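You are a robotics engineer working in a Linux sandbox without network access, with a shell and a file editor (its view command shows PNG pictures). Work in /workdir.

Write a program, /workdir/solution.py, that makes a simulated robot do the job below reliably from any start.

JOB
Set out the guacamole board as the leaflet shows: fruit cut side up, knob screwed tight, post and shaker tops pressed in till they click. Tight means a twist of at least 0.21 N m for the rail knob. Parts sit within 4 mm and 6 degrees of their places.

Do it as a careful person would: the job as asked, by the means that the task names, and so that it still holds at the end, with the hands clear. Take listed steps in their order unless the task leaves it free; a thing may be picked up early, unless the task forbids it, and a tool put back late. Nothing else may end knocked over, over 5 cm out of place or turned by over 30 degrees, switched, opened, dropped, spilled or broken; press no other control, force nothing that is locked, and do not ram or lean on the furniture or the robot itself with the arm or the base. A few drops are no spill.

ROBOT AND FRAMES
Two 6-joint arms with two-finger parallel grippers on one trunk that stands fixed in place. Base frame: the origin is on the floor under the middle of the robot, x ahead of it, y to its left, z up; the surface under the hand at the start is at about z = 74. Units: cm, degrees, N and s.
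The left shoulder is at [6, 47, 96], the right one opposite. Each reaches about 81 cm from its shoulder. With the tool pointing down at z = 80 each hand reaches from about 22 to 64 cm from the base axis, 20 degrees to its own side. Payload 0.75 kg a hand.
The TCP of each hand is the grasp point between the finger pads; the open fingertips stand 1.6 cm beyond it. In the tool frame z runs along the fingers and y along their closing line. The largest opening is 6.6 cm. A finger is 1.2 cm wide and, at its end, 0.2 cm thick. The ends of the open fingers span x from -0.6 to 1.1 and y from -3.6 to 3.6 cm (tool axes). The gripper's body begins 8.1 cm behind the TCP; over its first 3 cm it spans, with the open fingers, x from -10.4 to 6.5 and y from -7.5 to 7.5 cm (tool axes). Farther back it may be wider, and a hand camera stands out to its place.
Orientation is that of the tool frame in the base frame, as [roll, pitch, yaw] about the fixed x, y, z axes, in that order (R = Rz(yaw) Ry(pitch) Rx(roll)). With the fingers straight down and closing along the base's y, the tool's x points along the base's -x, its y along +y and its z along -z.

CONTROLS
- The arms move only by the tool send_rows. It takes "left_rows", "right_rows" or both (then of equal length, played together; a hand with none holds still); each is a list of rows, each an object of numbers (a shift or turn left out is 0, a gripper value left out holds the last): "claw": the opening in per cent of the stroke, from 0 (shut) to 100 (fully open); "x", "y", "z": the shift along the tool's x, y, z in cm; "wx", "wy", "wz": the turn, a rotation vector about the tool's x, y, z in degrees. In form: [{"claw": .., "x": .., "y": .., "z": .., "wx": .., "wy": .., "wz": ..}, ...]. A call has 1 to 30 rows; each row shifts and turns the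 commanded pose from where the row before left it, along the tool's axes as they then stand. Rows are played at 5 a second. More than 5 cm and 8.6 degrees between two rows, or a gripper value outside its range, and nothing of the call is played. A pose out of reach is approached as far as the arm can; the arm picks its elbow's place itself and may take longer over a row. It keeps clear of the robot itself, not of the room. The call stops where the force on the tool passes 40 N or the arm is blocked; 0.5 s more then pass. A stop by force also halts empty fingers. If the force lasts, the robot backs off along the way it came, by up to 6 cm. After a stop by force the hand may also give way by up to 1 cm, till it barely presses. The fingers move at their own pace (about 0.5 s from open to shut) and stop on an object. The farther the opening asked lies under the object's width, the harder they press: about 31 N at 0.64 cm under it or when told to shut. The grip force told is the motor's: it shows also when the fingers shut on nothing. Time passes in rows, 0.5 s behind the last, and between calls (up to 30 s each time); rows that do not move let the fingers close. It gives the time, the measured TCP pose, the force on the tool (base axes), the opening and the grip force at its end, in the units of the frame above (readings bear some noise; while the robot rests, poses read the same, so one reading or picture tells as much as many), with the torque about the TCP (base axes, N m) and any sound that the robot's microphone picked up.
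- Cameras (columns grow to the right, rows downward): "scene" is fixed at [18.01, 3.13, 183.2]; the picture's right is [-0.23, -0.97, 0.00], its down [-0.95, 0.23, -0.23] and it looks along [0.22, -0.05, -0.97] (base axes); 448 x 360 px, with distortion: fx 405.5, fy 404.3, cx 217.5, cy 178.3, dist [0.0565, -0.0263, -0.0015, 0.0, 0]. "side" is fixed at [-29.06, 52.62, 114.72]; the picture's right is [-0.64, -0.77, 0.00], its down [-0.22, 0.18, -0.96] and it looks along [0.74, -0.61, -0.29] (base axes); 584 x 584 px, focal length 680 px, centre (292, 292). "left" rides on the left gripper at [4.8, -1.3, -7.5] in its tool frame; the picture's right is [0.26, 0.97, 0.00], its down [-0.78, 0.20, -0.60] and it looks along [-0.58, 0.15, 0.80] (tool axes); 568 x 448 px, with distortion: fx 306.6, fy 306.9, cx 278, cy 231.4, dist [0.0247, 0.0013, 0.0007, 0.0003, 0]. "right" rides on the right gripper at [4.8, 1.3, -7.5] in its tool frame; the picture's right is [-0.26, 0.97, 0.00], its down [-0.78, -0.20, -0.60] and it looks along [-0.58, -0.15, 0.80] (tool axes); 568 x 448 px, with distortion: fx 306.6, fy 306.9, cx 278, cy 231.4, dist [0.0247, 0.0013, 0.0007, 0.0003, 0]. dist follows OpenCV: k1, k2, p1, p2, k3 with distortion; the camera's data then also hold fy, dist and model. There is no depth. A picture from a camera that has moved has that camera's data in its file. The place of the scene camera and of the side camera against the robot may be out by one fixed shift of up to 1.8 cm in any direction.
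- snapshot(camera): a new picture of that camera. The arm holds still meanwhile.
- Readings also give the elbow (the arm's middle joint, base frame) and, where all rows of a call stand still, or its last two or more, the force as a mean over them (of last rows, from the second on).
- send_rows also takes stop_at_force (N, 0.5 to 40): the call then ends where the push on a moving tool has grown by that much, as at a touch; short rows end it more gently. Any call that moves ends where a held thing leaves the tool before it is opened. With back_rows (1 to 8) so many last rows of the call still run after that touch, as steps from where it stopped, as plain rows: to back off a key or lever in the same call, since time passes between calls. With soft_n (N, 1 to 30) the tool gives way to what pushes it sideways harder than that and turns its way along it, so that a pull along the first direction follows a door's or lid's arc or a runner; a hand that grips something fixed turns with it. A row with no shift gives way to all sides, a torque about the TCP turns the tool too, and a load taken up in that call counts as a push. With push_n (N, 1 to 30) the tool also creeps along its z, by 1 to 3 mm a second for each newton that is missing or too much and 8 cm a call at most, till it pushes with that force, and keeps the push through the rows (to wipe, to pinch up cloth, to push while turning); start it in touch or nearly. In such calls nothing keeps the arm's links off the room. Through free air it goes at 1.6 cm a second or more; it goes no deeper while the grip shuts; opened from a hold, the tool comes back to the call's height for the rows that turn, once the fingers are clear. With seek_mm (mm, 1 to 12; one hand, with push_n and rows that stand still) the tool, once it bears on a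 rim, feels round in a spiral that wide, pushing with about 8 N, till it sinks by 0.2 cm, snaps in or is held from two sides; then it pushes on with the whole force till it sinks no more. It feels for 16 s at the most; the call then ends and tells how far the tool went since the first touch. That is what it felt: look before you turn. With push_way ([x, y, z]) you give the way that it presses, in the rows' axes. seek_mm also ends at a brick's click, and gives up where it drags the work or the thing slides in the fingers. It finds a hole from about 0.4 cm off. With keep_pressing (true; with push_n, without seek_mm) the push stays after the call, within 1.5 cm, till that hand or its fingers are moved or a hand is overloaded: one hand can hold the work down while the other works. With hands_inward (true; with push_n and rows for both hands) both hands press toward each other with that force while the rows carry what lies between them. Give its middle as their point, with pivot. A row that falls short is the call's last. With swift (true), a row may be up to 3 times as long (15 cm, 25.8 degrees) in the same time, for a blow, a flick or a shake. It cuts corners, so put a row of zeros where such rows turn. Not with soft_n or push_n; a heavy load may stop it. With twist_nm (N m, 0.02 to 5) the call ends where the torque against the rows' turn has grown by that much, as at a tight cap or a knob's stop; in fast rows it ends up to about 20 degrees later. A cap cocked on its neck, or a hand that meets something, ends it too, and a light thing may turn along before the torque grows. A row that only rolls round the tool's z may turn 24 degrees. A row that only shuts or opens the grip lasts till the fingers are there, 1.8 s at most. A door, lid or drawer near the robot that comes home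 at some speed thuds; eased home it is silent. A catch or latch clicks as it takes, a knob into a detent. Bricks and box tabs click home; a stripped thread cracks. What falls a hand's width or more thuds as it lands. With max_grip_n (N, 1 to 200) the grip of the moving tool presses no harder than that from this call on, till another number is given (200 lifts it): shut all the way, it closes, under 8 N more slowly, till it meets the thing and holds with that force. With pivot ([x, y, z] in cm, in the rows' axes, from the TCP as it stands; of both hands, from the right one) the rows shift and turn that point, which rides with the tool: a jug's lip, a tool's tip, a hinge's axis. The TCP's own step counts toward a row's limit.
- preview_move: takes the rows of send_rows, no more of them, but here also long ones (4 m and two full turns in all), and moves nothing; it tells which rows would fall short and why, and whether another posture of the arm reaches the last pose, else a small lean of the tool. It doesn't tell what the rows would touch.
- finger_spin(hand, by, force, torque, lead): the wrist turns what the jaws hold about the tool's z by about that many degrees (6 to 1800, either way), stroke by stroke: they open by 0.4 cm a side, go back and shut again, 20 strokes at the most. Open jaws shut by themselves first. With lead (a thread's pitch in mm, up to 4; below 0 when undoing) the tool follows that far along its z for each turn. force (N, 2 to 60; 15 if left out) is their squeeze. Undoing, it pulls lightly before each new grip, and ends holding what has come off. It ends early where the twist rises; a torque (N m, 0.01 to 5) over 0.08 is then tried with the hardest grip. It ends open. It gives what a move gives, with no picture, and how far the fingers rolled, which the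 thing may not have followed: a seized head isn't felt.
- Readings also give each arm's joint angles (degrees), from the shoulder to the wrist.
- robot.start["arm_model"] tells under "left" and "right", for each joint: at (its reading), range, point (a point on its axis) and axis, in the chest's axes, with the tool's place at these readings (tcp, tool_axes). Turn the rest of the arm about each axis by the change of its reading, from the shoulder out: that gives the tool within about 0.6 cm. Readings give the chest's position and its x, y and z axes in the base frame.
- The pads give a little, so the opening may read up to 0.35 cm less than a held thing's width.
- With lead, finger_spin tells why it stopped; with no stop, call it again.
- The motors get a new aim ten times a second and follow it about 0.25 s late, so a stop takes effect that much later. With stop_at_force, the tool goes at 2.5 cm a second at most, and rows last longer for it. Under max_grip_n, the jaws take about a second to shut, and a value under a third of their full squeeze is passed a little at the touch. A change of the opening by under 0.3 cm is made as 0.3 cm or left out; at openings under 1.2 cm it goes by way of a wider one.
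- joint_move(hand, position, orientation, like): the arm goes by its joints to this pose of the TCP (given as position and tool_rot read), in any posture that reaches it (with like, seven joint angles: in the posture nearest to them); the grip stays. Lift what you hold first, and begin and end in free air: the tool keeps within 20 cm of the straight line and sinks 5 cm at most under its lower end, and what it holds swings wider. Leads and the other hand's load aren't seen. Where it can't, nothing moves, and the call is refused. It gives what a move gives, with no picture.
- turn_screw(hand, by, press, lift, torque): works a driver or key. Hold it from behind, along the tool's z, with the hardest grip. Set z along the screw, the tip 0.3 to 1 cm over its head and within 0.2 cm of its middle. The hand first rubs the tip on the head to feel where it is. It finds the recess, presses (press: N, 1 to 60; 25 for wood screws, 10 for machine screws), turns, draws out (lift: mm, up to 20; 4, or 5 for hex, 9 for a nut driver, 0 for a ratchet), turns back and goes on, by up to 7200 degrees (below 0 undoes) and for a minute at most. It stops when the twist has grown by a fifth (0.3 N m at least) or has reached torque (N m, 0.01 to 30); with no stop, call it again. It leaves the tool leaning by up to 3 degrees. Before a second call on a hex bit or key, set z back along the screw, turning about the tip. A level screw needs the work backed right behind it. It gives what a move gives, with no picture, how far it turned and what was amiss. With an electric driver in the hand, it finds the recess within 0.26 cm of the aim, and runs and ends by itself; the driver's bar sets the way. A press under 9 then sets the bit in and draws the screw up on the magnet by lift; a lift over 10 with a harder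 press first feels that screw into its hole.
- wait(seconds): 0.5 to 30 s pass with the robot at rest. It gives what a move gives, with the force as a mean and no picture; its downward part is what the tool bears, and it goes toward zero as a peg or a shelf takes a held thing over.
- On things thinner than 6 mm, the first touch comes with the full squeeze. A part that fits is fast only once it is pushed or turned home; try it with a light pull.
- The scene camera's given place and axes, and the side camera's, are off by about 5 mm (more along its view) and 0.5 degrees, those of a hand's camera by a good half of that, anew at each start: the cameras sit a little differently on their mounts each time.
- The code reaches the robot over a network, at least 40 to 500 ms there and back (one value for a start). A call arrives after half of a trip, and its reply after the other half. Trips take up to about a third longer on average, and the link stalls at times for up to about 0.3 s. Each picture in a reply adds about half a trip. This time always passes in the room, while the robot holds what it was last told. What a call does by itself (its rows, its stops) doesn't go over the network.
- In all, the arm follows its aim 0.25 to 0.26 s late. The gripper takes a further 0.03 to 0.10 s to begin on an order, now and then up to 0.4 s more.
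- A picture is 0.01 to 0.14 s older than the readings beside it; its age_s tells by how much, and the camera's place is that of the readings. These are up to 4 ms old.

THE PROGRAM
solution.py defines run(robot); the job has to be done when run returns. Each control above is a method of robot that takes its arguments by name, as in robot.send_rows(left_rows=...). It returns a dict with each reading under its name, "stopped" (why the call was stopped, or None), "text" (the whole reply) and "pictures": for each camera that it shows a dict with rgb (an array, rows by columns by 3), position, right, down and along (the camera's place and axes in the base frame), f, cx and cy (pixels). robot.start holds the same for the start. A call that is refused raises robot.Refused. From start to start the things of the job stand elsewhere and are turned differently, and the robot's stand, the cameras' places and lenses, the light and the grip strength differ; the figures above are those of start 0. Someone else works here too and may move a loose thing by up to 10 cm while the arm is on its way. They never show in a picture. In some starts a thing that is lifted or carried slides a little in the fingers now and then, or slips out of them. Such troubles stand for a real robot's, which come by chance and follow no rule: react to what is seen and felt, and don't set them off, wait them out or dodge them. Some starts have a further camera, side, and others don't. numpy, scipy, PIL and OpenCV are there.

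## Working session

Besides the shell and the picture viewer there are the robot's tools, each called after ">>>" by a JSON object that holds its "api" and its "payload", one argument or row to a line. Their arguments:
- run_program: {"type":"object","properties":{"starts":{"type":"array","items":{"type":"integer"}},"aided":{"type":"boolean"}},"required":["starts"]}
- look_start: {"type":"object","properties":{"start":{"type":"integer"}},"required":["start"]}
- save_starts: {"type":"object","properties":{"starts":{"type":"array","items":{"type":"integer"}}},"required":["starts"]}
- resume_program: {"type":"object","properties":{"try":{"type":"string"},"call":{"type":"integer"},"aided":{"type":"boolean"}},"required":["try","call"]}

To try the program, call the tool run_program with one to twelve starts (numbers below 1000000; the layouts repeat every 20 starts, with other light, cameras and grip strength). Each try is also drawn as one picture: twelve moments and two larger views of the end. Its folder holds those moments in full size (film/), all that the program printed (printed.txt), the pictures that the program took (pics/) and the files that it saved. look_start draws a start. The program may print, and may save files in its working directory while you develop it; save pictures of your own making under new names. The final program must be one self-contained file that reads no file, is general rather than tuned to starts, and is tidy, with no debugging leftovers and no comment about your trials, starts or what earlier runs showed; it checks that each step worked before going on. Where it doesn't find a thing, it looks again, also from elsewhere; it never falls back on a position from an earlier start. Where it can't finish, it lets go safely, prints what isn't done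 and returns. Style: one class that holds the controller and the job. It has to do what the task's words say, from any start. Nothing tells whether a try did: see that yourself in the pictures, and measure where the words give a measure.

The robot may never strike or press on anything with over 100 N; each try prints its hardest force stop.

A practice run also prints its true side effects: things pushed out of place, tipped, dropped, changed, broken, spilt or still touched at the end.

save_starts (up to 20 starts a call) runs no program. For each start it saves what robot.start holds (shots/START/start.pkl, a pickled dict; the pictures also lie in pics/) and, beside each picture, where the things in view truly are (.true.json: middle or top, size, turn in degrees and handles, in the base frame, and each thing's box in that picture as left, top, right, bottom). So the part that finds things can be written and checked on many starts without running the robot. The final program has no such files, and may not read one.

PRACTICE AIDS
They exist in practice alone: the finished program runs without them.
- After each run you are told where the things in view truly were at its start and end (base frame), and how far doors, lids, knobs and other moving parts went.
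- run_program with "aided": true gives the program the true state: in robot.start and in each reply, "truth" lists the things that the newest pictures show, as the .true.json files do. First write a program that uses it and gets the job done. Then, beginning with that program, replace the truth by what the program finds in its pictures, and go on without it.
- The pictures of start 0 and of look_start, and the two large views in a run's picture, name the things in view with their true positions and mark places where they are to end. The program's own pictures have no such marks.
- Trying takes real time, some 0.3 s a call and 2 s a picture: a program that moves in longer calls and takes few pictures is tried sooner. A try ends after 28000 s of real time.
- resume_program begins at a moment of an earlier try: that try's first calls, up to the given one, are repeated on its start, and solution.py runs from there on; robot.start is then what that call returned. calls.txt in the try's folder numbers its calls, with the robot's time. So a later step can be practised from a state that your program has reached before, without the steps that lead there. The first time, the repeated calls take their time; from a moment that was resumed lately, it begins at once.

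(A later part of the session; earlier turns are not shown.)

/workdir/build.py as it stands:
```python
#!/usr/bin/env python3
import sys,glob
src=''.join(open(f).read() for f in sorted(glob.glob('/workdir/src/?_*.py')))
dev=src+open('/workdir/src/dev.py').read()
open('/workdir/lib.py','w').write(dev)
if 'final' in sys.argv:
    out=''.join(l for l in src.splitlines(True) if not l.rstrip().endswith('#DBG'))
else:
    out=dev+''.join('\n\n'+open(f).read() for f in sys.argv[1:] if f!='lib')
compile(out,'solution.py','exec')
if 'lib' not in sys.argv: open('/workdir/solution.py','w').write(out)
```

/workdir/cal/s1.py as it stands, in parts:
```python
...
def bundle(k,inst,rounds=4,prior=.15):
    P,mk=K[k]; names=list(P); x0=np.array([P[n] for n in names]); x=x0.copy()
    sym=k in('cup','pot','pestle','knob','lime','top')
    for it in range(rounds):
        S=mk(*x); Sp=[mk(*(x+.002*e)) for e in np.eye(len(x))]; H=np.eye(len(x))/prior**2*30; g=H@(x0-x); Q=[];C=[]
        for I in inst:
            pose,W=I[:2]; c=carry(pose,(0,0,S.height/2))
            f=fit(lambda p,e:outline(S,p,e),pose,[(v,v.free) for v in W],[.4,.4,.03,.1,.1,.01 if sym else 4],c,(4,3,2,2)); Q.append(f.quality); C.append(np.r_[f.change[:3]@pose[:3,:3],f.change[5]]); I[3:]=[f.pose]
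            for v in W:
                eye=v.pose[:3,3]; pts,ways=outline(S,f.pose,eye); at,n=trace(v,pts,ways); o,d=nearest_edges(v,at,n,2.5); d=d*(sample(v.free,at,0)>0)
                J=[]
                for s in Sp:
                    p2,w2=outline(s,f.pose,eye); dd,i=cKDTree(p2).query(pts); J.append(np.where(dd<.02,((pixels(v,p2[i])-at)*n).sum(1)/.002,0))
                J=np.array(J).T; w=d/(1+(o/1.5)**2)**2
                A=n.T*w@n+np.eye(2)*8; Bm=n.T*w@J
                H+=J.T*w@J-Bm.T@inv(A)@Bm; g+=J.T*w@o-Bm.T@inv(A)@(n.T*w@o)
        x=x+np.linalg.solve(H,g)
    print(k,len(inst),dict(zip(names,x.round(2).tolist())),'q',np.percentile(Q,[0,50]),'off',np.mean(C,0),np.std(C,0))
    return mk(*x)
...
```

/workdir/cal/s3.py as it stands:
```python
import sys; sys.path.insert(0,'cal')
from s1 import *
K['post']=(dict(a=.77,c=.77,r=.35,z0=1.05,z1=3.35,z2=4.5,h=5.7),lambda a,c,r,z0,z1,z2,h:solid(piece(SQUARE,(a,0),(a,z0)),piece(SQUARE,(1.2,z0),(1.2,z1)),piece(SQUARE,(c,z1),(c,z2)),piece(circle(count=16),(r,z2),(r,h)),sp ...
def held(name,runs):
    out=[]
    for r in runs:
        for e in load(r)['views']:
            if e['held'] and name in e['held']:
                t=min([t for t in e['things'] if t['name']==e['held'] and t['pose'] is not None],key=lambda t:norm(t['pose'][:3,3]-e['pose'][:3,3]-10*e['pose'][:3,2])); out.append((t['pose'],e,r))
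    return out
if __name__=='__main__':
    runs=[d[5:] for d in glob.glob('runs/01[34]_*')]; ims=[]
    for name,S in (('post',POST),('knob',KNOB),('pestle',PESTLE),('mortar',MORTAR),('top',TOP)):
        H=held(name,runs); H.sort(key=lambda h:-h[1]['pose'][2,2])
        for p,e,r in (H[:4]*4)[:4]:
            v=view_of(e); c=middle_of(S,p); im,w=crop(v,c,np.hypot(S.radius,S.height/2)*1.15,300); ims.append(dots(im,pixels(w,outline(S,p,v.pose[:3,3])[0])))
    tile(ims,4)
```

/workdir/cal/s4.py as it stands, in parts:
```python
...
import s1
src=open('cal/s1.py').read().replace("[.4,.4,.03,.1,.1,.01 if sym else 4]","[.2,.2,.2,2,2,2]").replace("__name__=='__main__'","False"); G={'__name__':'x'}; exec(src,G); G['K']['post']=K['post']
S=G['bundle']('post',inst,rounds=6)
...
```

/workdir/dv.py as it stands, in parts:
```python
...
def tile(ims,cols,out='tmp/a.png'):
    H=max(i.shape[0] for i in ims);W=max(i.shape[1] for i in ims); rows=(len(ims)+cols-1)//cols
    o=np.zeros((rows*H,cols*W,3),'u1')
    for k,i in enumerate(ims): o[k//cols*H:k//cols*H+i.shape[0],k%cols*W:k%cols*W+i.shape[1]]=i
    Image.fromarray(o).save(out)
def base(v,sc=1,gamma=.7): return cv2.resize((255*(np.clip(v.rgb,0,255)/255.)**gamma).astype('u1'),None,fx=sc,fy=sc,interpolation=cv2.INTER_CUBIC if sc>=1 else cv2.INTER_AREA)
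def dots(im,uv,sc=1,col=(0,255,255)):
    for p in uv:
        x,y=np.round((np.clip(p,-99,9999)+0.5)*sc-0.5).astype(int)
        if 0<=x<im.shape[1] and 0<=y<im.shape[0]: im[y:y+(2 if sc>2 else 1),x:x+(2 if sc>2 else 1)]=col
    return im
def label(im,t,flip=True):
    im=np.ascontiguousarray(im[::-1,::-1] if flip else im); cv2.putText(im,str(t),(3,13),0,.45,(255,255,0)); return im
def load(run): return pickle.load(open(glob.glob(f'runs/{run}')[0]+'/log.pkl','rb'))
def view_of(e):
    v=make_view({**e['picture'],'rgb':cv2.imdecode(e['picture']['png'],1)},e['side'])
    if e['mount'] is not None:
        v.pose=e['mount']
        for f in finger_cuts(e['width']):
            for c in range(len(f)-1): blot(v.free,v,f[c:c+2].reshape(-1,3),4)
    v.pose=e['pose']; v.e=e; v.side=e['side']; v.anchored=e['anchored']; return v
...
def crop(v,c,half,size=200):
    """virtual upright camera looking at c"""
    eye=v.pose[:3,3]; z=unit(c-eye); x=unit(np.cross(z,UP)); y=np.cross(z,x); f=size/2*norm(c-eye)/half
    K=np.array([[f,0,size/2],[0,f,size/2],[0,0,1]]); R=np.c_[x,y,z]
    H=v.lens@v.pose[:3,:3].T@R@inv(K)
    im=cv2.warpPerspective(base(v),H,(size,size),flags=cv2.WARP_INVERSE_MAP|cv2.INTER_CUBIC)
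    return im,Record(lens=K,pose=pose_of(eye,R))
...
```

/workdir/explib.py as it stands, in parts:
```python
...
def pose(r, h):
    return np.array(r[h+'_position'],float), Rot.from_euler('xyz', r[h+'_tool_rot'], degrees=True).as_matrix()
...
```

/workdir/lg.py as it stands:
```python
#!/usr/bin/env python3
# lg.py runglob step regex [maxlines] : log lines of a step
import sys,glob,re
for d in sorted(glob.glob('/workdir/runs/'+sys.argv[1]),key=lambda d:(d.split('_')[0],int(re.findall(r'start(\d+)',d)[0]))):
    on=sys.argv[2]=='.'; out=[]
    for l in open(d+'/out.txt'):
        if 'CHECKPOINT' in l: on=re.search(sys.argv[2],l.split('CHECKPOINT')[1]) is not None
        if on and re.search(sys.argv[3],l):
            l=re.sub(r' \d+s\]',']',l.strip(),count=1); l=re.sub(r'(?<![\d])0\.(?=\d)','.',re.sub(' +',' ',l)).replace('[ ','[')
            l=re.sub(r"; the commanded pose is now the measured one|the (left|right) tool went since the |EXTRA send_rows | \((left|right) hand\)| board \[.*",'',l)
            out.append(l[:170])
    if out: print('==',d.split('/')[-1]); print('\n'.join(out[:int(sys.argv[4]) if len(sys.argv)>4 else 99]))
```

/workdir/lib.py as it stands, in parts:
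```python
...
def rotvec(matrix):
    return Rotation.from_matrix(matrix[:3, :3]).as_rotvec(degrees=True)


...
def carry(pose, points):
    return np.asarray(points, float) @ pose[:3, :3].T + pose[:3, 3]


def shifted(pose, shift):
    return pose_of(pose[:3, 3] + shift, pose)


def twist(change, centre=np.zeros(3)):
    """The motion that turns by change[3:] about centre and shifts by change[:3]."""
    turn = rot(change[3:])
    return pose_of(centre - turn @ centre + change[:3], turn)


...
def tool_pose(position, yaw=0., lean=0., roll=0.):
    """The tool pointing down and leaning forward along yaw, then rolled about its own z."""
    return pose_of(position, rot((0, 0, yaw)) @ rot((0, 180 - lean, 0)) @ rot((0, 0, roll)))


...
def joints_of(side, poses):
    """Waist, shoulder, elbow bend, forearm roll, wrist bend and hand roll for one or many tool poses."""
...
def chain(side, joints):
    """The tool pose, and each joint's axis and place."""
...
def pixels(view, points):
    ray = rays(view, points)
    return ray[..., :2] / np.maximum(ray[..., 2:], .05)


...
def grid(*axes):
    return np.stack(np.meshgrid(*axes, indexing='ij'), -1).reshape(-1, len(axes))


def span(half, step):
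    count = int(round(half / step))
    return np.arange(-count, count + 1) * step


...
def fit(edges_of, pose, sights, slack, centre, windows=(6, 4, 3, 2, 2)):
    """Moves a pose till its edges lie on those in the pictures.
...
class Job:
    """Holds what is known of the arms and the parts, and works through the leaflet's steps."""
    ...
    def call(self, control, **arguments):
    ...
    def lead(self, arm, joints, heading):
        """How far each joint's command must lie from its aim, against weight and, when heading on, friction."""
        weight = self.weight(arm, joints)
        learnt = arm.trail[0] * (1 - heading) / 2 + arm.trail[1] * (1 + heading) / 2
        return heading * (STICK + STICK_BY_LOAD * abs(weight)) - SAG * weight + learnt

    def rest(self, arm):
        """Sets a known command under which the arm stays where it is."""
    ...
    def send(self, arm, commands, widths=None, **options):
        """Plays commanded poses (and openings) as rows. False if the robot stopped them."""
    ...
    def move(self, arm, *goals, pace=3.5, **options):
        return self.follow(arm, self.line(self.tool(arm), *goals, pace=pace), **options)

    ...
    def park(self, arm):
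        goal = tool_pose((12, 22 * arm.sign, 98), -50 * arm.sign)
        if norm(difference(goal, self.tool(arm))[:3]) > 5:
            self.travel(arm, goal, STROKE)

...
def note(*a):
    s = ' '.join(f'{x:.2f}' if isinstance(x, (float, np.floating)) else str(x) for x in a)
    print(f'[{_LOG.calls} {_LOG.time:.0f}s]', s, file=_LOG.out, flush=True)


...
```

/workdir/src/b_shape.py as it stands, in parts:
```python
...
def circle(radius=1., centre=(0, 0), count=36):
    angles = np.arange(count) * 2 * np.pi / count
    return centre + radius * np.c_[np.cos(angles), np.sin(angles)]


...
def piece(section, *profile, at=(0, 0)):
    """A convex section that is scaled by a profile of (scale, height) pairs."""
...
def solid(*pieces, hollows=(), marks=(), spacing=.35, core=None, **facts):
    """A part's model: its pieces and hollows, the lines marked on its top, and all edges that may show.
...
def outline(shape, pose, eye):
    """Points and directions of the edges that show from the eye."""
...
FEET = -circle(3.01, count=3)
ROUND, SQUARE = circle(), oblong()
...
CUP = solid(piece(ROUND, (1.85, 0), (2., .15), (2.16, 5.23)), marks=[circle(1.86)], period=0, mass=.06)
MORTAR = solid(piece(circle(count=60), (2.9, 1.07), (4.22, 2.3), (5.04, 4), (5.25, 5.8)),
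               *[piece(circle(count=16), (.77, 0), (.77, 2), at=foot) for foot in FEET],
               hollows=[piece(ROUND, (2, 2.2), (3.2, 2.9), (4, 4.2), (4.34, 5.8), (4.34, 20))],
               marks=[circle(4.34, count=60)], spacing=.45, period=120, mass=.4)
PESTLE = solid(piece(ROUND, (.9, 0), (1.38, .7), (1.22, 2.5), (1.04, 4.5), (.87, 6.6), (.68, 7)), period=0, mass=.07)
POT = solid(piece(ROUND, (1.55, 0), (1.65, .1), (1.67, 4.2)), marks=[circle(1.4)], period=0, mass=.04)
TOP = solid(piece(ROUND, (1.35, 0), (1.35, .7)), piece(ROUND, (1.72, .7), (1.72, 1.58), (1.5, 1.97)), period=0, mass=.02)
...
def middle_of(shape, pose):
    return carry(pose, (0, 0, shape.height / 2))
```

```bash
cd /workdir && ./build.py lib && ./lg.py '01[34]*' mortar 'feet|yaw|LEG|line up|down|SET|grip|view' 14
```

```text
== 014_start0
[336] view left False q .00 seen .00 sup .00 False
[336] feet [.62, .62, .63, .61, .61, .63, .63, .61, .62, .61, .6, .62]
[336] TRUTH stone mortar [5.45 39.51 .95] foot -2.75 yaw -53.00 tilt 6
[336] yaw 67.95
[336] LEG mortar left True lean 19.74
[338] view left False q .66 seen .01 sup 4.62 False
[341] view left False q .00 seen .00 sup .00 False
[341] feet [.52, .54, .56, .57, .54, .53, .54, .55, .54, .54, .52, .52]
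[341] TRUTH stone mortar [5.45 39.51 .95] foot -2.75 yaw -53.00 tilt 6
[341] yaw 55.26
[341] LEG mortar left True lean 19.74
[343] view left False q .64 seen .00 sup 3.86 False
[345] view left False q .00 seen .00 sup .00 False
[349] grip .57 .48 [.36 -.18 -.64 1.77 4.07 3.33]
== 014_start1
[352] view left False q .00 seen .00 sup .00 False
[352] feet [.64, .62, .62, .62, .61, .63, .63, .62, .64, .64, .63, .64]
[352] TRUTH stone mortar [7.98 42.71 1.05] foot -1.85 yaw 202.00 tilt 0
[352] yaw 75.93
[352] LEG mortar left True lean 4.94
[354] view left False q .00 seen .00 sup .00 False
[356] view left False q .00 seen .00 sup .00 False
[360] grip .50 .45 [.23 -.56 .07 3.88 -.49 .99]
[360] view left True q .89 seen .14 sup 110.88 False
[360] line up [1.06 -.76 -.07 -.17 -3.92 1.4 ]
[362] grip .65 .46 [-.07 -.21 .24 1.99 -.3 -.24]
[362] view left True q .91 seen .11 sup 89.22 False
[362] line up [.6 -.03 .41 -.09 -2.32 .47]
[368] down [-.11 -.47 .83 .03 -.34 -.36]
== 014_start2
[387] view left False q .00 seen .00 sup .00 False
[387] feet [.62, .61, .62, .62, .64, .65, .64, .65, .64, .63, .63, .63]
[387] TRUTH stone mortar [10.12 42.55 .95] foot -2.55 yaw 181.00 tilt 6
[387] yaw 47.05
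[387] LEG mortar left True lean 19.74
[389] view left False q .00 seen .00 sup .00 False
[392] view left False q .32 seen .01 sup 2.22 False
[392] feet [.55, .54, .54, .6, .6, .6, .57, .58, .58, .55, .58, .57]
[392] TRUTH stone mortar [10.12 42.55 .95] foot -2.55 yaw 181.00 tilt 6
[392] yaw 69.61
[392] LEG mortar left True lean 19.74
[394] view left False q .00 seen .00 sup .00 False
[396] view left False q .00 seen .00 sup .00 False
[399] view left False q .00 seen .00 sup .00 False
== 014_start5
[349] view left False q .00 seen .00 sup .00 False
[349] feet [.62, .62, .63, .63, .65, .64, .66, .63, .65, .63, .64, .61]
[349] TRUTH stone mortar [1.56 40.06 1.05] foot -1.85 yaw -16.00 tilt 0
[349] yaw 104.22
[349] LEG mortar left True lean 19.74
[351] view left False q .65 seen .01 sup 10.46 False
[353] view left False q .00 seen .00 sup .00 False
[357] grip .64 .29 [1.08 .69 -.21 -4.97 7.12 3.83]
[357] view left True q .70 seen .16 sup 80.65 False
[357] line up [1.07 -.68 -.11 -7.89 -4.7 3.53]
[359] grip .64 .25 [.33 -.24 -.37 1.33 2.69 -.67]
[359] view left True q .71 seen .16 sup 74.80 False
[359] line up [.56 -.13 .11 .34 -3.24 .62]
[363] down [.66 -.11 .93 -.83 -.24 .61]
== 014_start10
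[350] view left False q .00 seen .00 sup .00 False
[350] feet [.67, .67, .65, .65, .69, .7, .69, .69, .7, .69, .65, .67]
[350] TRUTH stone mortar [7.7 36.15 1.05] foot -1.85 yaw -9.00 tilt 0
[350] yaw -15.42
[350] LEG mortar left True lean 29.59
[352] view left False q .00 seen .00 sup .00 False
[354] view left False q .00 seen .00 sup .00 False
[358] grip .49 .48 [.02 -.3 .14 1.23 1.66 -1.01]
[358] view left False q .46 seen .06 sup 21.24 False
[358] line up [.59 0. .25 -1.74 -1.43 -.05]
[364] down [-.04 .1 .46 .84 .37 -.31]
[367] view left True q .59 seen .23 sup 97.22 False
[367] SET mortar True .37 [-.23 .42 .56 2.76 -.27 -.94]
[367] TRUTH stone mortar [-4.32 -.01 1.85] foot -1.05 yaw 241.00 tilt 0
```

```bash
cd /workdir && cat > cal/m1.py <<'E'
from dv import *
ims=[]
for r,calls in (('014_start0',(336,349)),('014_start1',(352,362)),('014_start2',(387,396)),('014_start5',(349,359)),('014_start10',(350,358))):
    L=load(r)
    e=min(L['views'],key=lambda e:abs(e['call']-calls[0])); v=view_of(e); p=e['things'][4]['pose']
    im,w=crop(v,carry(p,(0,0,2.5)),6.5,330); ims.append(dots(im,pixels(w,outline(MORTAR,p,v.pose[:3,3])[0])))
    e=min(L['views'],key=lambda e:abs(e['call']-calls[1])); v=view_of(e); p=e['things'][4]['pose']
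    im=dots(base(v,.7,.55),pixels(v,outline(MORTAR,p,v.pose[:3,3])[0]),.7); ims.append(label(im,r,True))
tile(ims,4)
E
./py cal/m1.py
```

```text
(no output)
```

View /workdir/tmp/a.png

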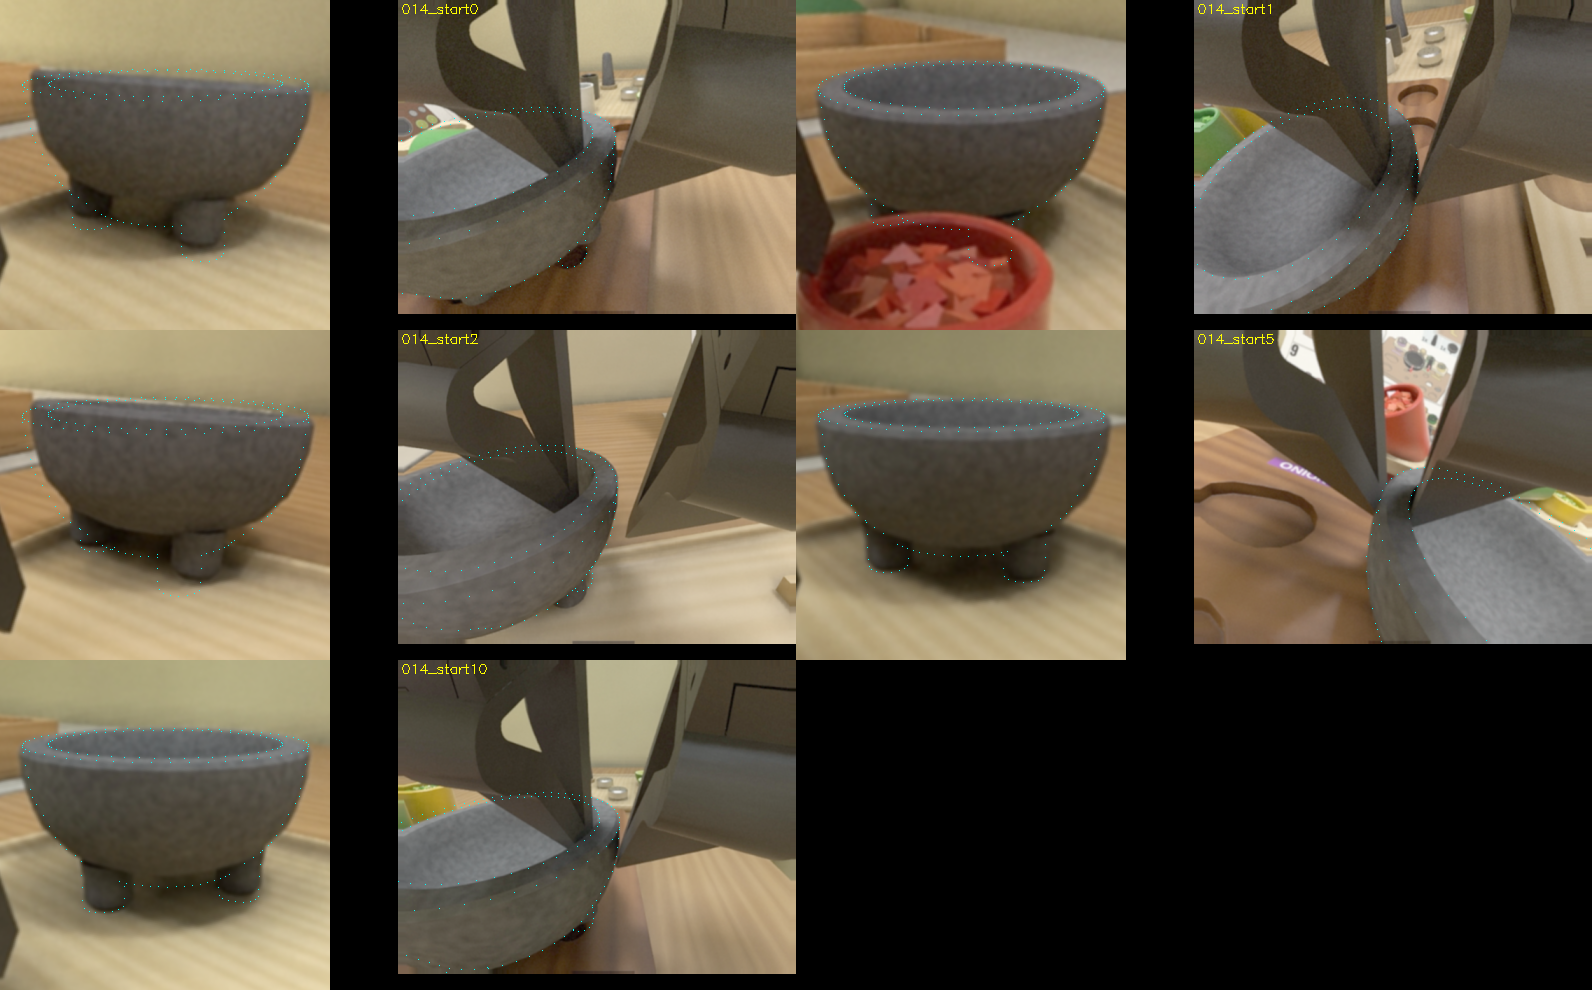

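```bash
cd /workdir && cat > cal/m2.py <<'E'
from dv import *
ims=[]
for r,c in (('014_start10',350),('014_start0',336)):
    L=load(r)
    e=min(L['views'],key=lambda e:abs(e['call']-c)); v=view_of(e); p=e['things'][4]['pose']
    im,w=crop(v,carry(p,(0,0,2.8)),6,640); ims.append(im[100:560])
for r,name in (('014_start10','pestle'),('014_start5','pestle'),('014_start1','pestle'),('014_start10','salt'),('014_start10','top'),('014_start5','knob')):
    L=load(r)
    for e in [e for e in L['views'] if e['held'] and name in e['held']][:1]:
        ims.append(label(base(view_of(e),1.1,.5)[:460],r+name,True))
tile(ims[:2]+ims[3:7],3)
E
./py cal/m2.py
```

```text
(no output)
```

View /workdir/tmp/a.png

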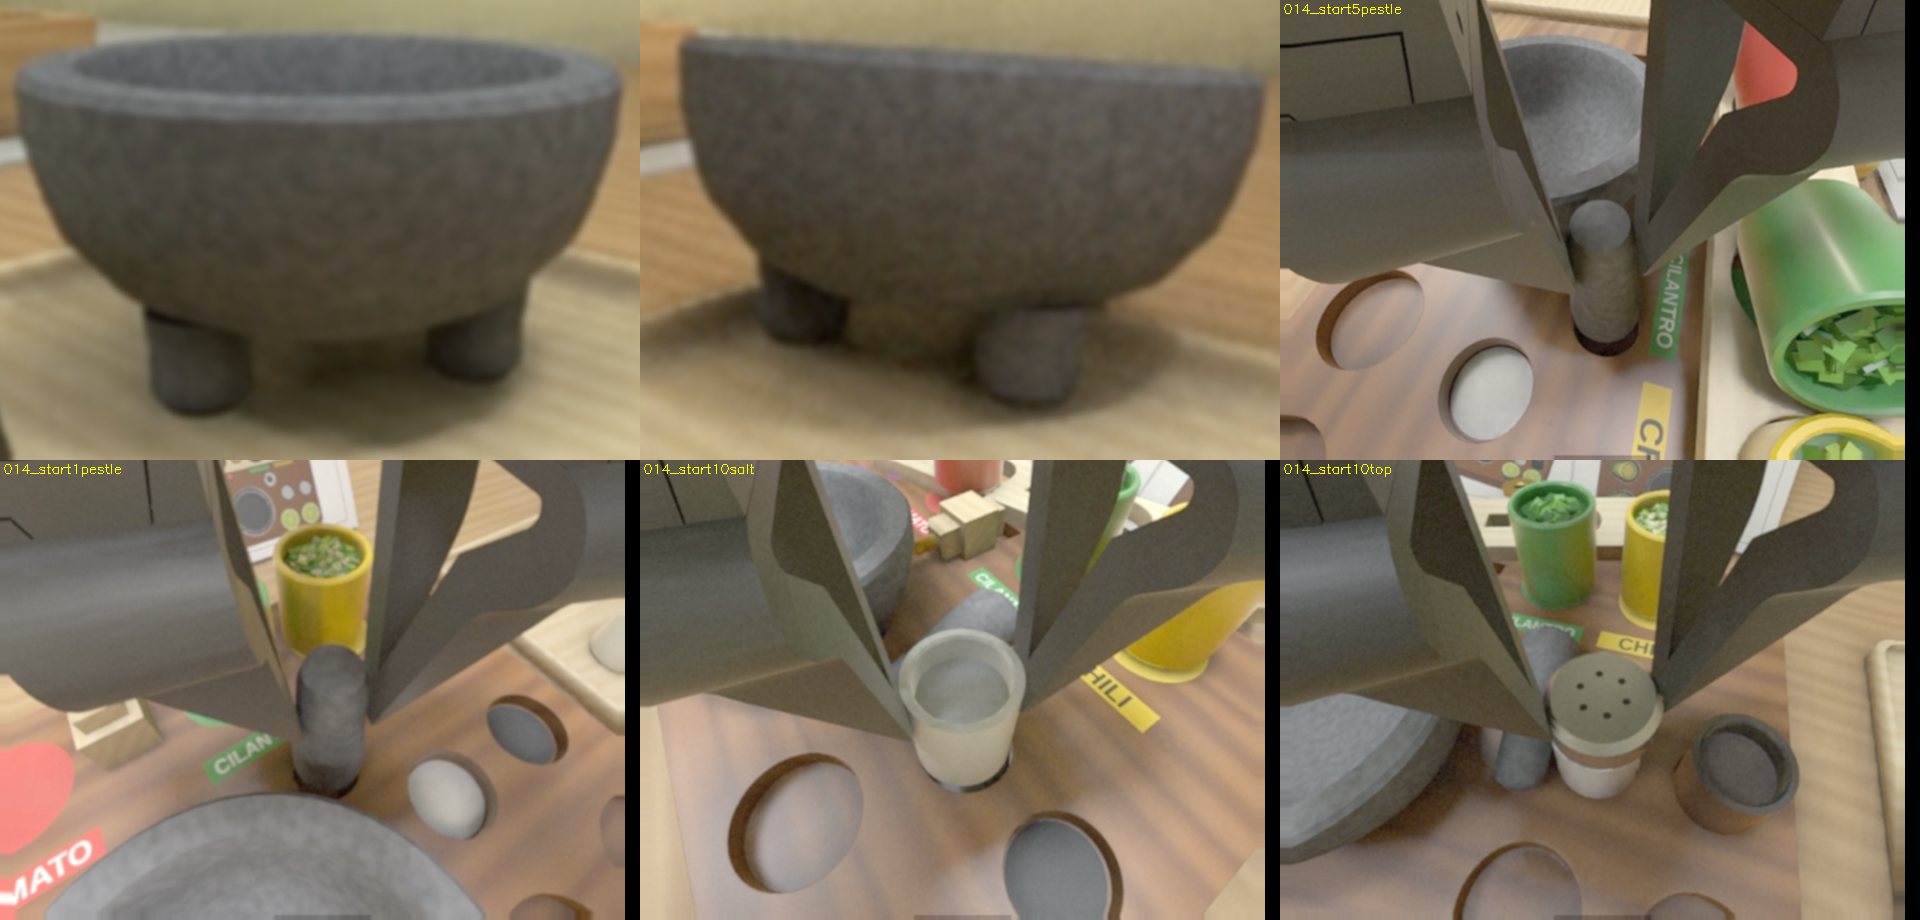

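```bash
cd /workdir && cat > cal/m3.py <<'E'
import sys; sys.path.insert(0,'cal')
from s3 import *
src=open('cal/s1.py').read().replace("[.4,.4,.03,.1,.1,.01 if sym else 4],c,(4,3,2,2)","[.3,.3,.3,3,3,4],c,(6,4,3,2,2)").replace("__name__=='__main__'","False"); G={'__name__':'x'}; exec(src,G)
G['K']['mortar']=(dict(a=2.4,z0=1.2,b=4.2,z1=2.3,c=4.95,z2=3.9,z3=5.6,r2=5.05,ri=4.35,fr=.8),lambda a,z0,b,z1,c,z2,z3,r2,ri,fr:solid(piece(circle(count=60),(a,z0),(b,z1),(c,z2),(5.22,z3),(r2,5.8)),*[piece(circle(count=16),(fr-.2,0),(fr,.25),(fr,2.1),at=f) for f in FEET],marks=[circle(ri,count=60)],spacing=.45))
G['K']['pestle']=(dict(a=.8,z1=.55,c=1.25,d=1.02,e=.85,f=.55,z2=6.6),lambda a,z1,c,d,e,f,z2:solid(piece(ROUND,(a,0),(1.36,z1),(c,2.5),(d,4.5),(e,z2),(f,7))))
runs=[d[5:] for d in glob.glob('runs/01[34]_*')]; ims=[]
for name,idx in (('mortar',4),('pestle',14)):
    P,mk=G['K'][name]; S=mk(**P); inst=[]
    for r in runs:
        for e in load(r)['views'][15:]:
            p=e['things'][idx]['pose']
            if p is None or e['things'][idx]['done']: continue
            c=middle_of(S,p); d=carry(inv(e['pose']),c)
            if norm(d)>25 or d[2]<norm(d)*.75: continue
            v=view_of(e)
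            f=max((fit(lambda q,eye:outline(S,q,eye),twist(np.r_[0,0,0,t],c)@p,[(v,v.free)],[.5,.5,.5,4,4,5],c,(12,9,6,4,3,2,2)) for t in grid(span(5,5),span(5,5),[0])),key=lambda f:f.quality)
            if f.quality>.55 and f.seen>.3: inst.append([f.pose,[v],(r,e['call'])])
    S=G['bundle'](name,inst,rounds=5)
    for I in inst[::len(inst)//6][:6]:
        v=I[1][0]; im,w=crop(v,middle_of(S,I[3]),np.hypot(S.radius,S.height/2)*1.1,320); ims.append(dots(im,pixels(w,outline(S,I[3],v.pose[:3,3])[0])))
tile(ims,6)
E
./py cal/m3.py
```

```text
mortar 34 {'a': 2.38, 'z0': 1.26, 'b': 4.22, 'z1': 2.33, 'c': 5.0, 'z2': 3.91, 'z3': 5.58, 'r2': 5.09, 'ri': 4.31, 'fr': 0.79} q [0.5  0.73] off [ 0.02 -0.01 -0.03 -0.12] [0.08 0.09 0.07 1.75]
pestle 15 {'a': 0.8, 'z1': 0.59, 'c': 1.23, 'd': 1.02, 'e': 0.85, 'f': 0.56, 'z2': 6.55} q [0.61 0.7 ] off [-0.   -0.    0.   -0.02] [0.02 0.01 0.06 0.36]
```

View /workdir/tmp/a.png

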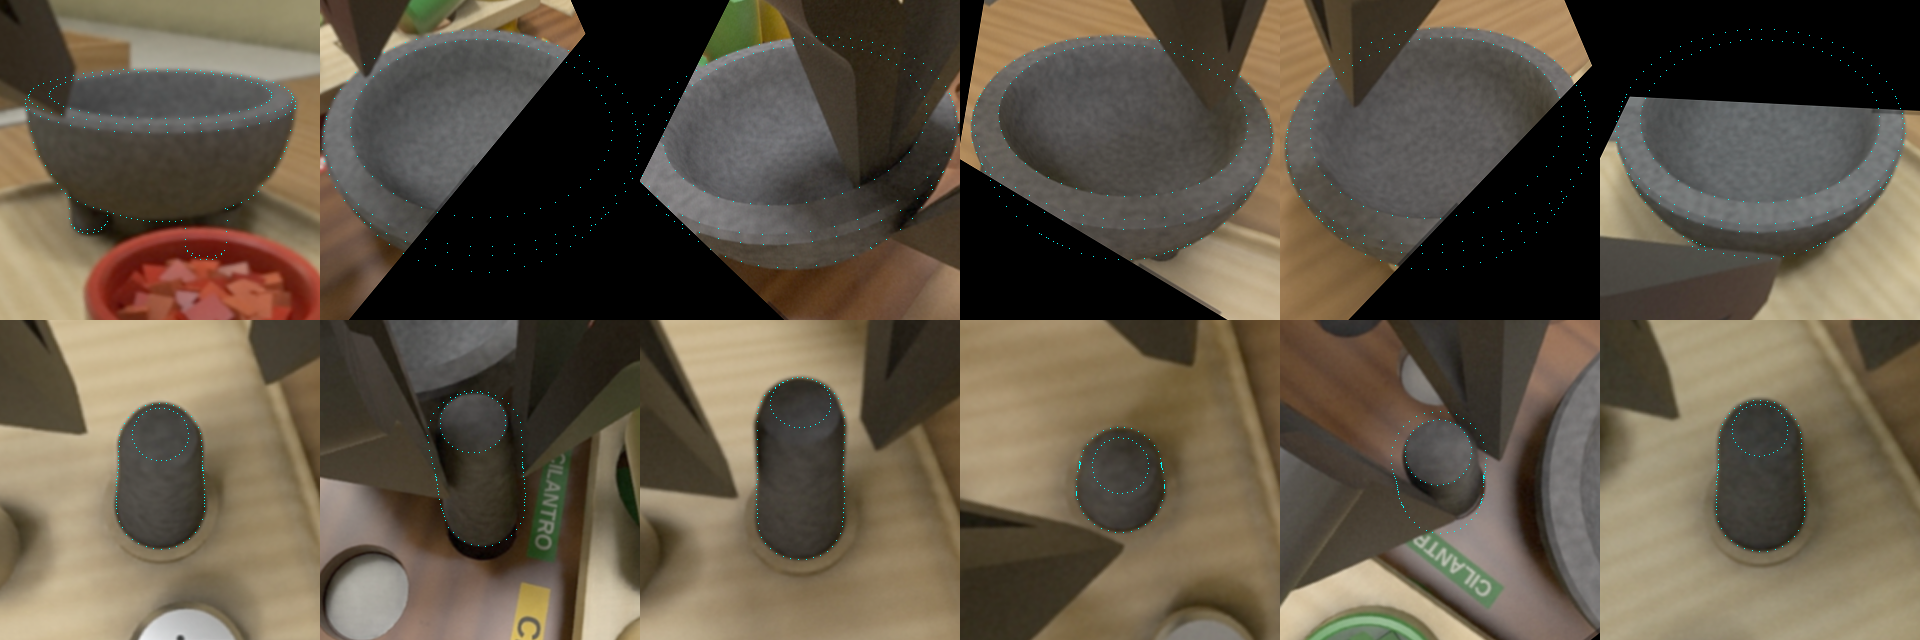

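```bash
cd /workdir && python3 - <<'E'
p='src/b_shape.py'; s=open(p).read()
a=s.index('MORTAR = solid'); b=s.index('POT = solid')
s=s[:a]+'''MORTAR = solid(piece(circle(count=60), (2.38, 1.26), (4.22, 2.33), (5, 3.91), (5.22, 5.58), (5.09, 5.8)),
               *[piece(circle(count=16), (.59, 0), (.79, .25), (.79, 2.1), at=foot) for foot in FEET],
               hollows=[piece(ROUND, (2, 2.2), (3.2, 2.9), (4, 4.2), (4.31, 5.8), (4.31, 20))],
               marks=[circle(4.31, count=60)], spacing=.45, period=120, mass=.4)
PESTLE = solid(piece(ROUND, (.8, 0), (1.2, .3), (1.36, .7), (1.23, 2.5), (1.02, 4.5), (.85, 6.5), (.72, 6.8), (.4, 7)),
               period=0, mass=.07)
'''+s[b:]
open(p,'w').write(s)
E
cat > exp_k.py <<'E'
def _main(robot):
    j=Job(robot); k=int(_os.getcwd().split('start')[-1]); a=j.right; j.errors[:3]=50,-8,0
    for b in j.arms: j.rest(b)
    j.park(j.left)
    goal=[tool_pose((47,-18,88),30,0),tool_pose((55,-12,88),0,25)][k%2]
    D=[]; mode=k//2
    def go(tag,c):
        if mode==0:
            T=chain('right',c)[0]; j.call('joint_move',hand='right',position=T[:3,3].tolist(),orientation=Rotation.from_matrix(T[:3,:3]).as_euler('xyz',degrees=True).tolist(),like=list(j.reading['right_joint angles'])); a.command=T
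        else: j.send(a,[chain('right',x)[0] for x in (c+2*E[5],c)])
        D.append((tag,np.array([c]),joints_of('right',a.read),np.array(j.reading['right_joint angles']),j.reading['time']))
    def fresh():
        j.move(a,shifted(goal,np.r_[rng.normal(size=2)*3,4])); j.move(a,goal); c=joints_of('right',a.command); D.append(('fresh',c[None],joints_of('right',a.read),np.array(j.reading['right_joint angles']),np.zeros(3))); return c
    def centre():
        q=joints_of('right',a.read); return q+j.lead(a,q,np.zeros(6))
    rng=np.random.default_rng(k); E=np.eye(6)
    if mode<2:
        for jt,st in ((2,.2),(0,.08),(4,.12),(1,.25)):
            fresh(); c=centre(); go('centre',c)
            for s in [1]*9+[-1]*14:
                c=c+s*st*E[jt]; go(f'ramp{jt}',c)
    else:
        def rows(P):
            P=[a.command]+P; return [dict(zip(('x','y','z','wx','wy','wz'),np.r_[(inv(p)@q)[:3,3],rotvec(inv(p)@q)].tolist())) for p,q in zip(P,P[1:])]
        for lean,yaw in ((0,0),(25,0),(50,0),(25,45),(0,90)):
            for z in (77,83,92):
                for y in (5,-5,-15,-22,-30):
                    P=[tool_pose((x+20*np.sin(np.radians(lean)),y,z),yaw,lean) for x in np.arange(30,5,-1)]
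                    r=robot.preview_move(right_rows=rows(P)); note(lean,yaw,z,y,r['text'][:400].replace('\n',' '))
    _pk.dump(D,open('j.pkl','wb'))
E
./build.py exp_k.py
```

```text
(no output)
```

>>> {"api": "run_program", "payload": {
  "starts": [0,1,2,3,4],
  "aided": true
}}

```text
start 0: the program ran to its end; ended at 98 s after 107 calls; force stops 0; side effects: none; picture: runs/016_start0/film.png
truly, at the start (base frame, cm): guacamole board middle [49.4, -8.3, 75.2], turned -92.0 degrees; cup rail middle [30.2, -8.5, 74.6], turned -90.0 degrees; onion cup middle [54.7, -35.2, 77.1], turned -90.0 degrees; tomato cup middle [45.8, 17.9, 77.1], turned -90.0 degrees; cilantro cup middle [38.2, 18.0, 77.1], turned -90.0 degrees; chili cup middle [57.0, -44.7, 77.1], turned -139.0 degrees; stone mortar middle [56.2, 31.0, 77.3], turned -145.0 degrees; stone pestle middle [47.2, -47.2, 78.0], turned -90.0 degrees; halved avocado middle [39.1, 27.9, 75.9], turned 90.0 degrees; halved lime middle [37.8, -33.3, 75.8], turned 3.0 degrees; halved avocado middle [31.7, 28.0, 75.9], turned 90.0 degrees; halved lime middle [33.8, -44.6, 75.8], turned -90.0 degrees; salt pot middle [48.6, -33.4, 76.6], turned 65.0 degrees; pepper pot middle [49.3, -40.2, 76.6], turned 6.0 degrees; rail post middle [62.0, 14.9, 76.9], turned 73.0 degrees; rail knob middle [29.6, 19.8, 76.3], turned -124.0 degrees
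truly, at the end (base frame, cm): guacamole board middle [49.4, -8.3, 75.2], turned -92.0 degrees; cup rail middle [30.2, -8.5, 74.6], turned -90.0 degrees; onion cup middle [54.7, -35.2, 77.1], turned -90.0 degrees; tomato cup middle [45.8, 17.9, 77.1], turned -90.0 degrees; cilantro cup middle [38.2, 18.0, 77.1], turned -90.0 degrees; chili cup middle [57.0, -44.7, 77.1], turned -139.0 degrees; stone mortar middle [56.2, 31.0, 77.3], turned -145.0 degrees; stone pestle middle [47.2, -47.2, 78.0], turned -90.0 degrees; halved avocado middle [39.1, 27.9, 75.9], turned 90.0 degrees; halved lime middle [37.8, -33.3, 75.8], turned 3.0 degrees; halved avocado middle [31.7, 28.0, 75.9], turned 90.0 degrees; halved lime middle [33.8, -44.6, 75.8], turned -90.0 degrees; salt pot middle [48.6, -33.4, 76.6], turned 65.0 degrees; pepper pot middle [49.3, -40.2, 76.6], turned 6.0 degrees; rail post middle [62.0, 14.9, 76.9], turned 73.0 degrees; rail knob middle [29.6, 19.8, 76.3], turned -124.0 degrees

start 1: the program ran to its end; ended at 93 s after 107 calls; force stops 0; side effects: none; picture: runs/016_start1/film.png
truly, at the start (base frame, cm): guacamole board middle [42.9, -4.0, 75.2], turned -86.0 degrees; cup rail middle [24.6, -5.0, 74.6], turned -90.0 degrees; onion cup middle [49.7, -30.2, 77.1], turned -90.0 degrees; tomato cup middle [42.7, 23.5, 77.1], turned -96.0 degrees; cilantro cup middle [34.6, 25.4, 77.1], turned -91.0 degrees; chili cup middle [62.0, -31.3, 76.6], turned -15.0 degrees; stone mortar middle [47.5, 39.2, 77.4], turned 116.0 degrees; stone pestle middle [42.2, -42.2, 78.0], turned -90.0 degrees; halved avocado middle [35.6, 35.3, 75.9], turned 89.0 degrees; halved lime middle [28.8, -30.8, 75.8], turned -90.0 degrees;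 halved avocado middle [28.2, 35.5, 75.9], turned 89.0 degrees; halved lime middle [28.5, -43.7, 75.8], turned 78.0 degrees; salt pot middle [42.4, -29.4, 76.6], turned -90.0 degrees; pepper pot middle [42.4, -35.8, 76.6], turned -90.0 degrees; rail post middle [51.3, 28.3, 77.4], turned 131.0 degrees; rail knob middle [26.4, 24.4, 76.3], turned 114.0 degrees
truly, at the end (base frame, cm): guacamole board middle [42.9, -4.0, 75.2], turned -86.0 degrees; cup rail middle [24.6, -5.0, 74.6], turned -90.0 degrees; onion cup middle [49.7, -30.2, 77.1], turned -90.0 degrees; tomato cup middle [42.7, 23.5, 77.1], turned -96.0 degrees; cilantro cup middle [34.6, 25.4, 77.1], turned -91.0 degrees; chili cup middle [62.0, -31.3, 76.6], turned -15.0 degrees; stone mortar middle [47.5, 39.2, 77.4], turned 116.0 degrees; stone pestle middle [42.2, -42.2, 78.0], turned -90.0 degrees; halved avocado middle [35.6, 35.3, 75.9], turned 89.0 degrees; halved lime middle [28.8, -30.8, 75.8], turned -90.0 degrees; halved avocado middle [28.2, 35.5, 75.9], turned 89.0 degrees; halved lime middle [28.5, -43.7, 75.8], turned 78.0 degrees; salt pot middle [42.4, -29.4, 76.6], turned -90.0 degrees; pepper pot middle [42.4, -35.8, 76.6], turned -90.0 degrees; rail post middle [51.3, 28.3, 77.4], turned 131.0 degrees; rail knob middle [26.4, 24.4, 76.3], turned 114.0 degrees

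start 2: the program ran to its end; ended at 151 s after 107 calls; force stops 0; side effects: none; picture: runs/016_start2/film.png
truly, at the start (base frame, cm): guacamole board middle [54.5, -4.1, 75.2], turned -89.0 degrees; cup rail middle [35.4, -5.2, 74.6], turned -99.0 degrees; onion cup middle [58.9, -30.4, 77.1], turned -92.0 degrees; tomato cup middle [52.4, 23.0, 77.1], turned -70.0 degrees; cilantro cup middle [45.1, 23.8, 77.1], turned -86.0 degrees; chili cup middle [73.2, -31.6, 76.6], turned 10.0 degrees; stone mortar middle [63.5, 38.7, 77.3], turned 92.0 degrees; stone pestle middle [51.1, -42.2, 78.0], turned -92.0 degrees; halved avocado middle [45.1, 33.8, 75.9], turned 94.0 degrees; halved lime middle [38.0, -30.4, 75.8], turned -92.0 degrees; halved avocado middle [37.8, 33.2, 75.9], turned 94.0 degrees; halved lime middle [34.8, -40.8, 75.9], turned 160.0 degrees; salt pot middle [51.7, -34.5, 76.6], turned -137.0 degrees; pepper pot middle [44.3, -36.8, 76.6], turned 132.0 degrees; rail post middle [60.4, 22.2, 77.4], turned 32.0 degrees; rail knob middle [35.7, 20.4, 76.3], turned -117.0 degrees
truly, at the end (base frame, cm): guacamole board middle [54.5, -4.1, 75.2], turned -89.0 degrees; cup rail middle [35.4, -5.2, 74.6], turned -99.0 degrees; onion cup middle [58.9, -30.4, 77.1], turned -92.0 degrees; tomato cup middle [52.4, 23.0, 77.1], turned -70.0 degrees; cilantro cup middle [45.1, 23.8, 77.1], turned -86.0 degrees; chili cup middle [73.2, -31.6, 76.6], turned 10.0 degrees; stone mortar middle [63.5, 38.7, 77.3], turned 92.0 degrees; stone pestle middle [51.1, -42.2, 78.0], turned -92.0 degrees; halved avocado middle [45.1, 33.8, 75.9], turned 94.0 degrees; halved lime middle [38.0, -30.4, 75.8], turned -92.0 degrees;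 halved avocado middle [37.8, 33.2, 75.9], turned 94.0 degrees; halved lime middle [34.8, -40.8, 75.9], turned 160.0 degrees; salt pot middle [51.7, -34.5, 76.6], turned -137.0 degrees; pepper pot middle [44.3, -36.8, 76.6], turned 132.0 degrees; rail post middle [60.4, 22.2, 77.4], turned 32.0 degrees; rail knob middle [35.7, 20.4, 76.3], turned -117.0 degrees

start 3: the program ran to its end; ended at 122 s after 107 calls; force stops 0; side effects: none; picture: runs/016_start3/film.png
truly, at the start (base frame, cm): guacamole board middle [48.1, -4.8, 75.2], turned -89.0 degrees; cup rail middle [30.8, -4.9, 74.6], turned -90.0 degrees; onion cup middle [65.5, -39.6, 76.6], turned 0.0 degrees; tomato cup middle [47.4, 22.8, 77.1], turned -88.0 degrees; cilantro cup middle [39.8, 22.5, 77.1], turned -88.0 degrees; chili cup middle [65.1, -31.1, 76.6], turned -157.0 degrees; stone mortar middle [51.2, 32.6, 77.4], turned -88.0 degrees; stone pestle middle [47.2, -42.2, 78.0], turned -90.0 degrees; halved avocado middle [40.2, 32.5, 75.9], turned 92.0 degrees; halved lime middle [33.8, -30.8, 75.8], turned -90.0 degrees; halved avocado middle [32.8, 32.2, 75.9], turned 92.0 degrees; halved lime middle [31.6, -38.5, 75.8], turned -2.0 degrees; salt pot middle [47.4, -29.4, 76.6], turned -90.0 degrees; pepper pot middle [47.4, -35.8, 76.6], turned -90.0 degrees; rail post middle [63.1, 29.4, 75.2], turned -102.0 degrees; rail knob middle [31.4, 23.0, 76.3], turned 165.0 degrees
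truly, at the end (base frame, cm): guacamole board middle [48.1, -4.8, 75.2], turned -89.0 degrees; cup rail middle [30.8, -4.9, 74.6], turned -90.0 degrees; onion cup middle [65.5, -39.6, 76.6], turned 0.0 degrees; tomato cup middle [47.4, 22.8, 77.1], turned -88.0 degrees; cilantro cup middle [39.8, 22.5, 77.1], turned -88.0 degrees; chili cup middle [65.1, -31.1, 76.6], turned -157.0 degrees; stone mortar middle [51.2, 32.6, 77.4], turned -88.0 degrees; stone pestle middle [47.2, -42.2, 78.0], turned -90.0 degrees; halved avocado middle [40.2, 32.5, 75.9], turned 92.0 degrees; halved lime middle [33.8, -30.8, 75.8], turned -90.0 degrees; halved avocado middle [32.8, 32.2, 75.9], turned 92.0 degrees; halved lime middle [31.6, -38.5, 75.8], turned -2.0 degrees; salt pot middle [47.4, -29.4, 76.6], turned -90.0 degrees; pepper pot middle [47.4, -35.8, 76.6], turned -90.0 degrees; rail post middle [63.1, 29.4, 75.2], turned -102.0 degrees; rail knob middle [31.4, 23.0, 76.3], turned 165.0 degrees

start 4: the program ran to its end; ended at 13 s after 78 calls; force stops 0; side effects: none; picture: runs/016_start4/film.png
truly, at the start (base frame, cm): guacamole board middle [48.6, -7.7, 75.2], turned -86.0 degrees; cup rail middle [29.7, -1.1, 74.6], turned -87.0 degrees; onion cup middle [64.4, -32.5, 76.6], turned -155.0 degrees; tomato cup middle [46.9, 21.4, 77.1], turned -87.0 degrees; cilantro cup middle [41.1, 18.8, 77.1], turned -93.0 degrees; chili cup middle [53.9, -42.8, 77.1], turned -115.0 degrees; stone mortar middle [59.5, 35.8, 77.1], turned 8.0 degrees; stone pestle middle [46.3, -46.2, 78.0], turned -88.0 degrees; halved avocado middle [39.6, 31.0, 75.9], turned 93.0 degrees; halved lime middle [32.6, -35.2, 75.8], turned -88.0 degrees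; halved avocado middle [32.2, 30.6, 75.9], turned 93.0 degrees; halved lime middle [32.8, -44.0, 75.8], turned -88.0 degrees; salt pot middle [46.1, -33.4, 76.6], turned -88.0 degrees; pepper pot middle [46.3, -39.8, 76.6], turned -88.0 degrees; rail post middle [56.0, 19.9, 77.4], turned -49.0 degrees; rail knob middle [32.1, 20.6, 76.3], turned -87.0 degrees
truly, at the end (base frame, cm): guacamole board middle [48.6, -7.7, 75.2], turned -86.0 degrees; cup rail middle [29.7, -1.1, 74.6], turned -87.0 degrees; onion cup middle [64.4, -32.5, 76.6], turned -155.0 degrees; tomato cup middle [46.9, 21.4, 77.1], turned -87.0 degrees; cilantro cup middle [41.1, 18.8, 77.1], turned -93.0 degrees; chili cup middle [53.9, -42.8, 77.1], turned -115.0 degrees; stone mortar middle [59.5, 35.8, 77.1], turned 8.0 degrees; stone pestle middle [46.3, -46.2, 78.0], turned -88.0 degrees; halved avocado middle [39.6, 31.0, 75.9], turned 93.0 degrees; halved lime middle [32.6, -35.2, 75.8], turned -88.0 degrees; halved avocado middle [32.2, 30.6, 75.9], turned 93.0 degrees; halved lime middle [32.8, -44.0, 75.8], turned -88.0 degrees; salt pot middle [46.1, -33.4, 76.6], turned -88.0 degrees; pepper pot middle [46.3, -39.8, 76.6], turned -88.0 degrees; rail post middle [56.0, 19.9, 77.4], turned -49.0 degrees; rail knob middle [32.1, 20.6, 76.3], turned -87.0 degrees
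```

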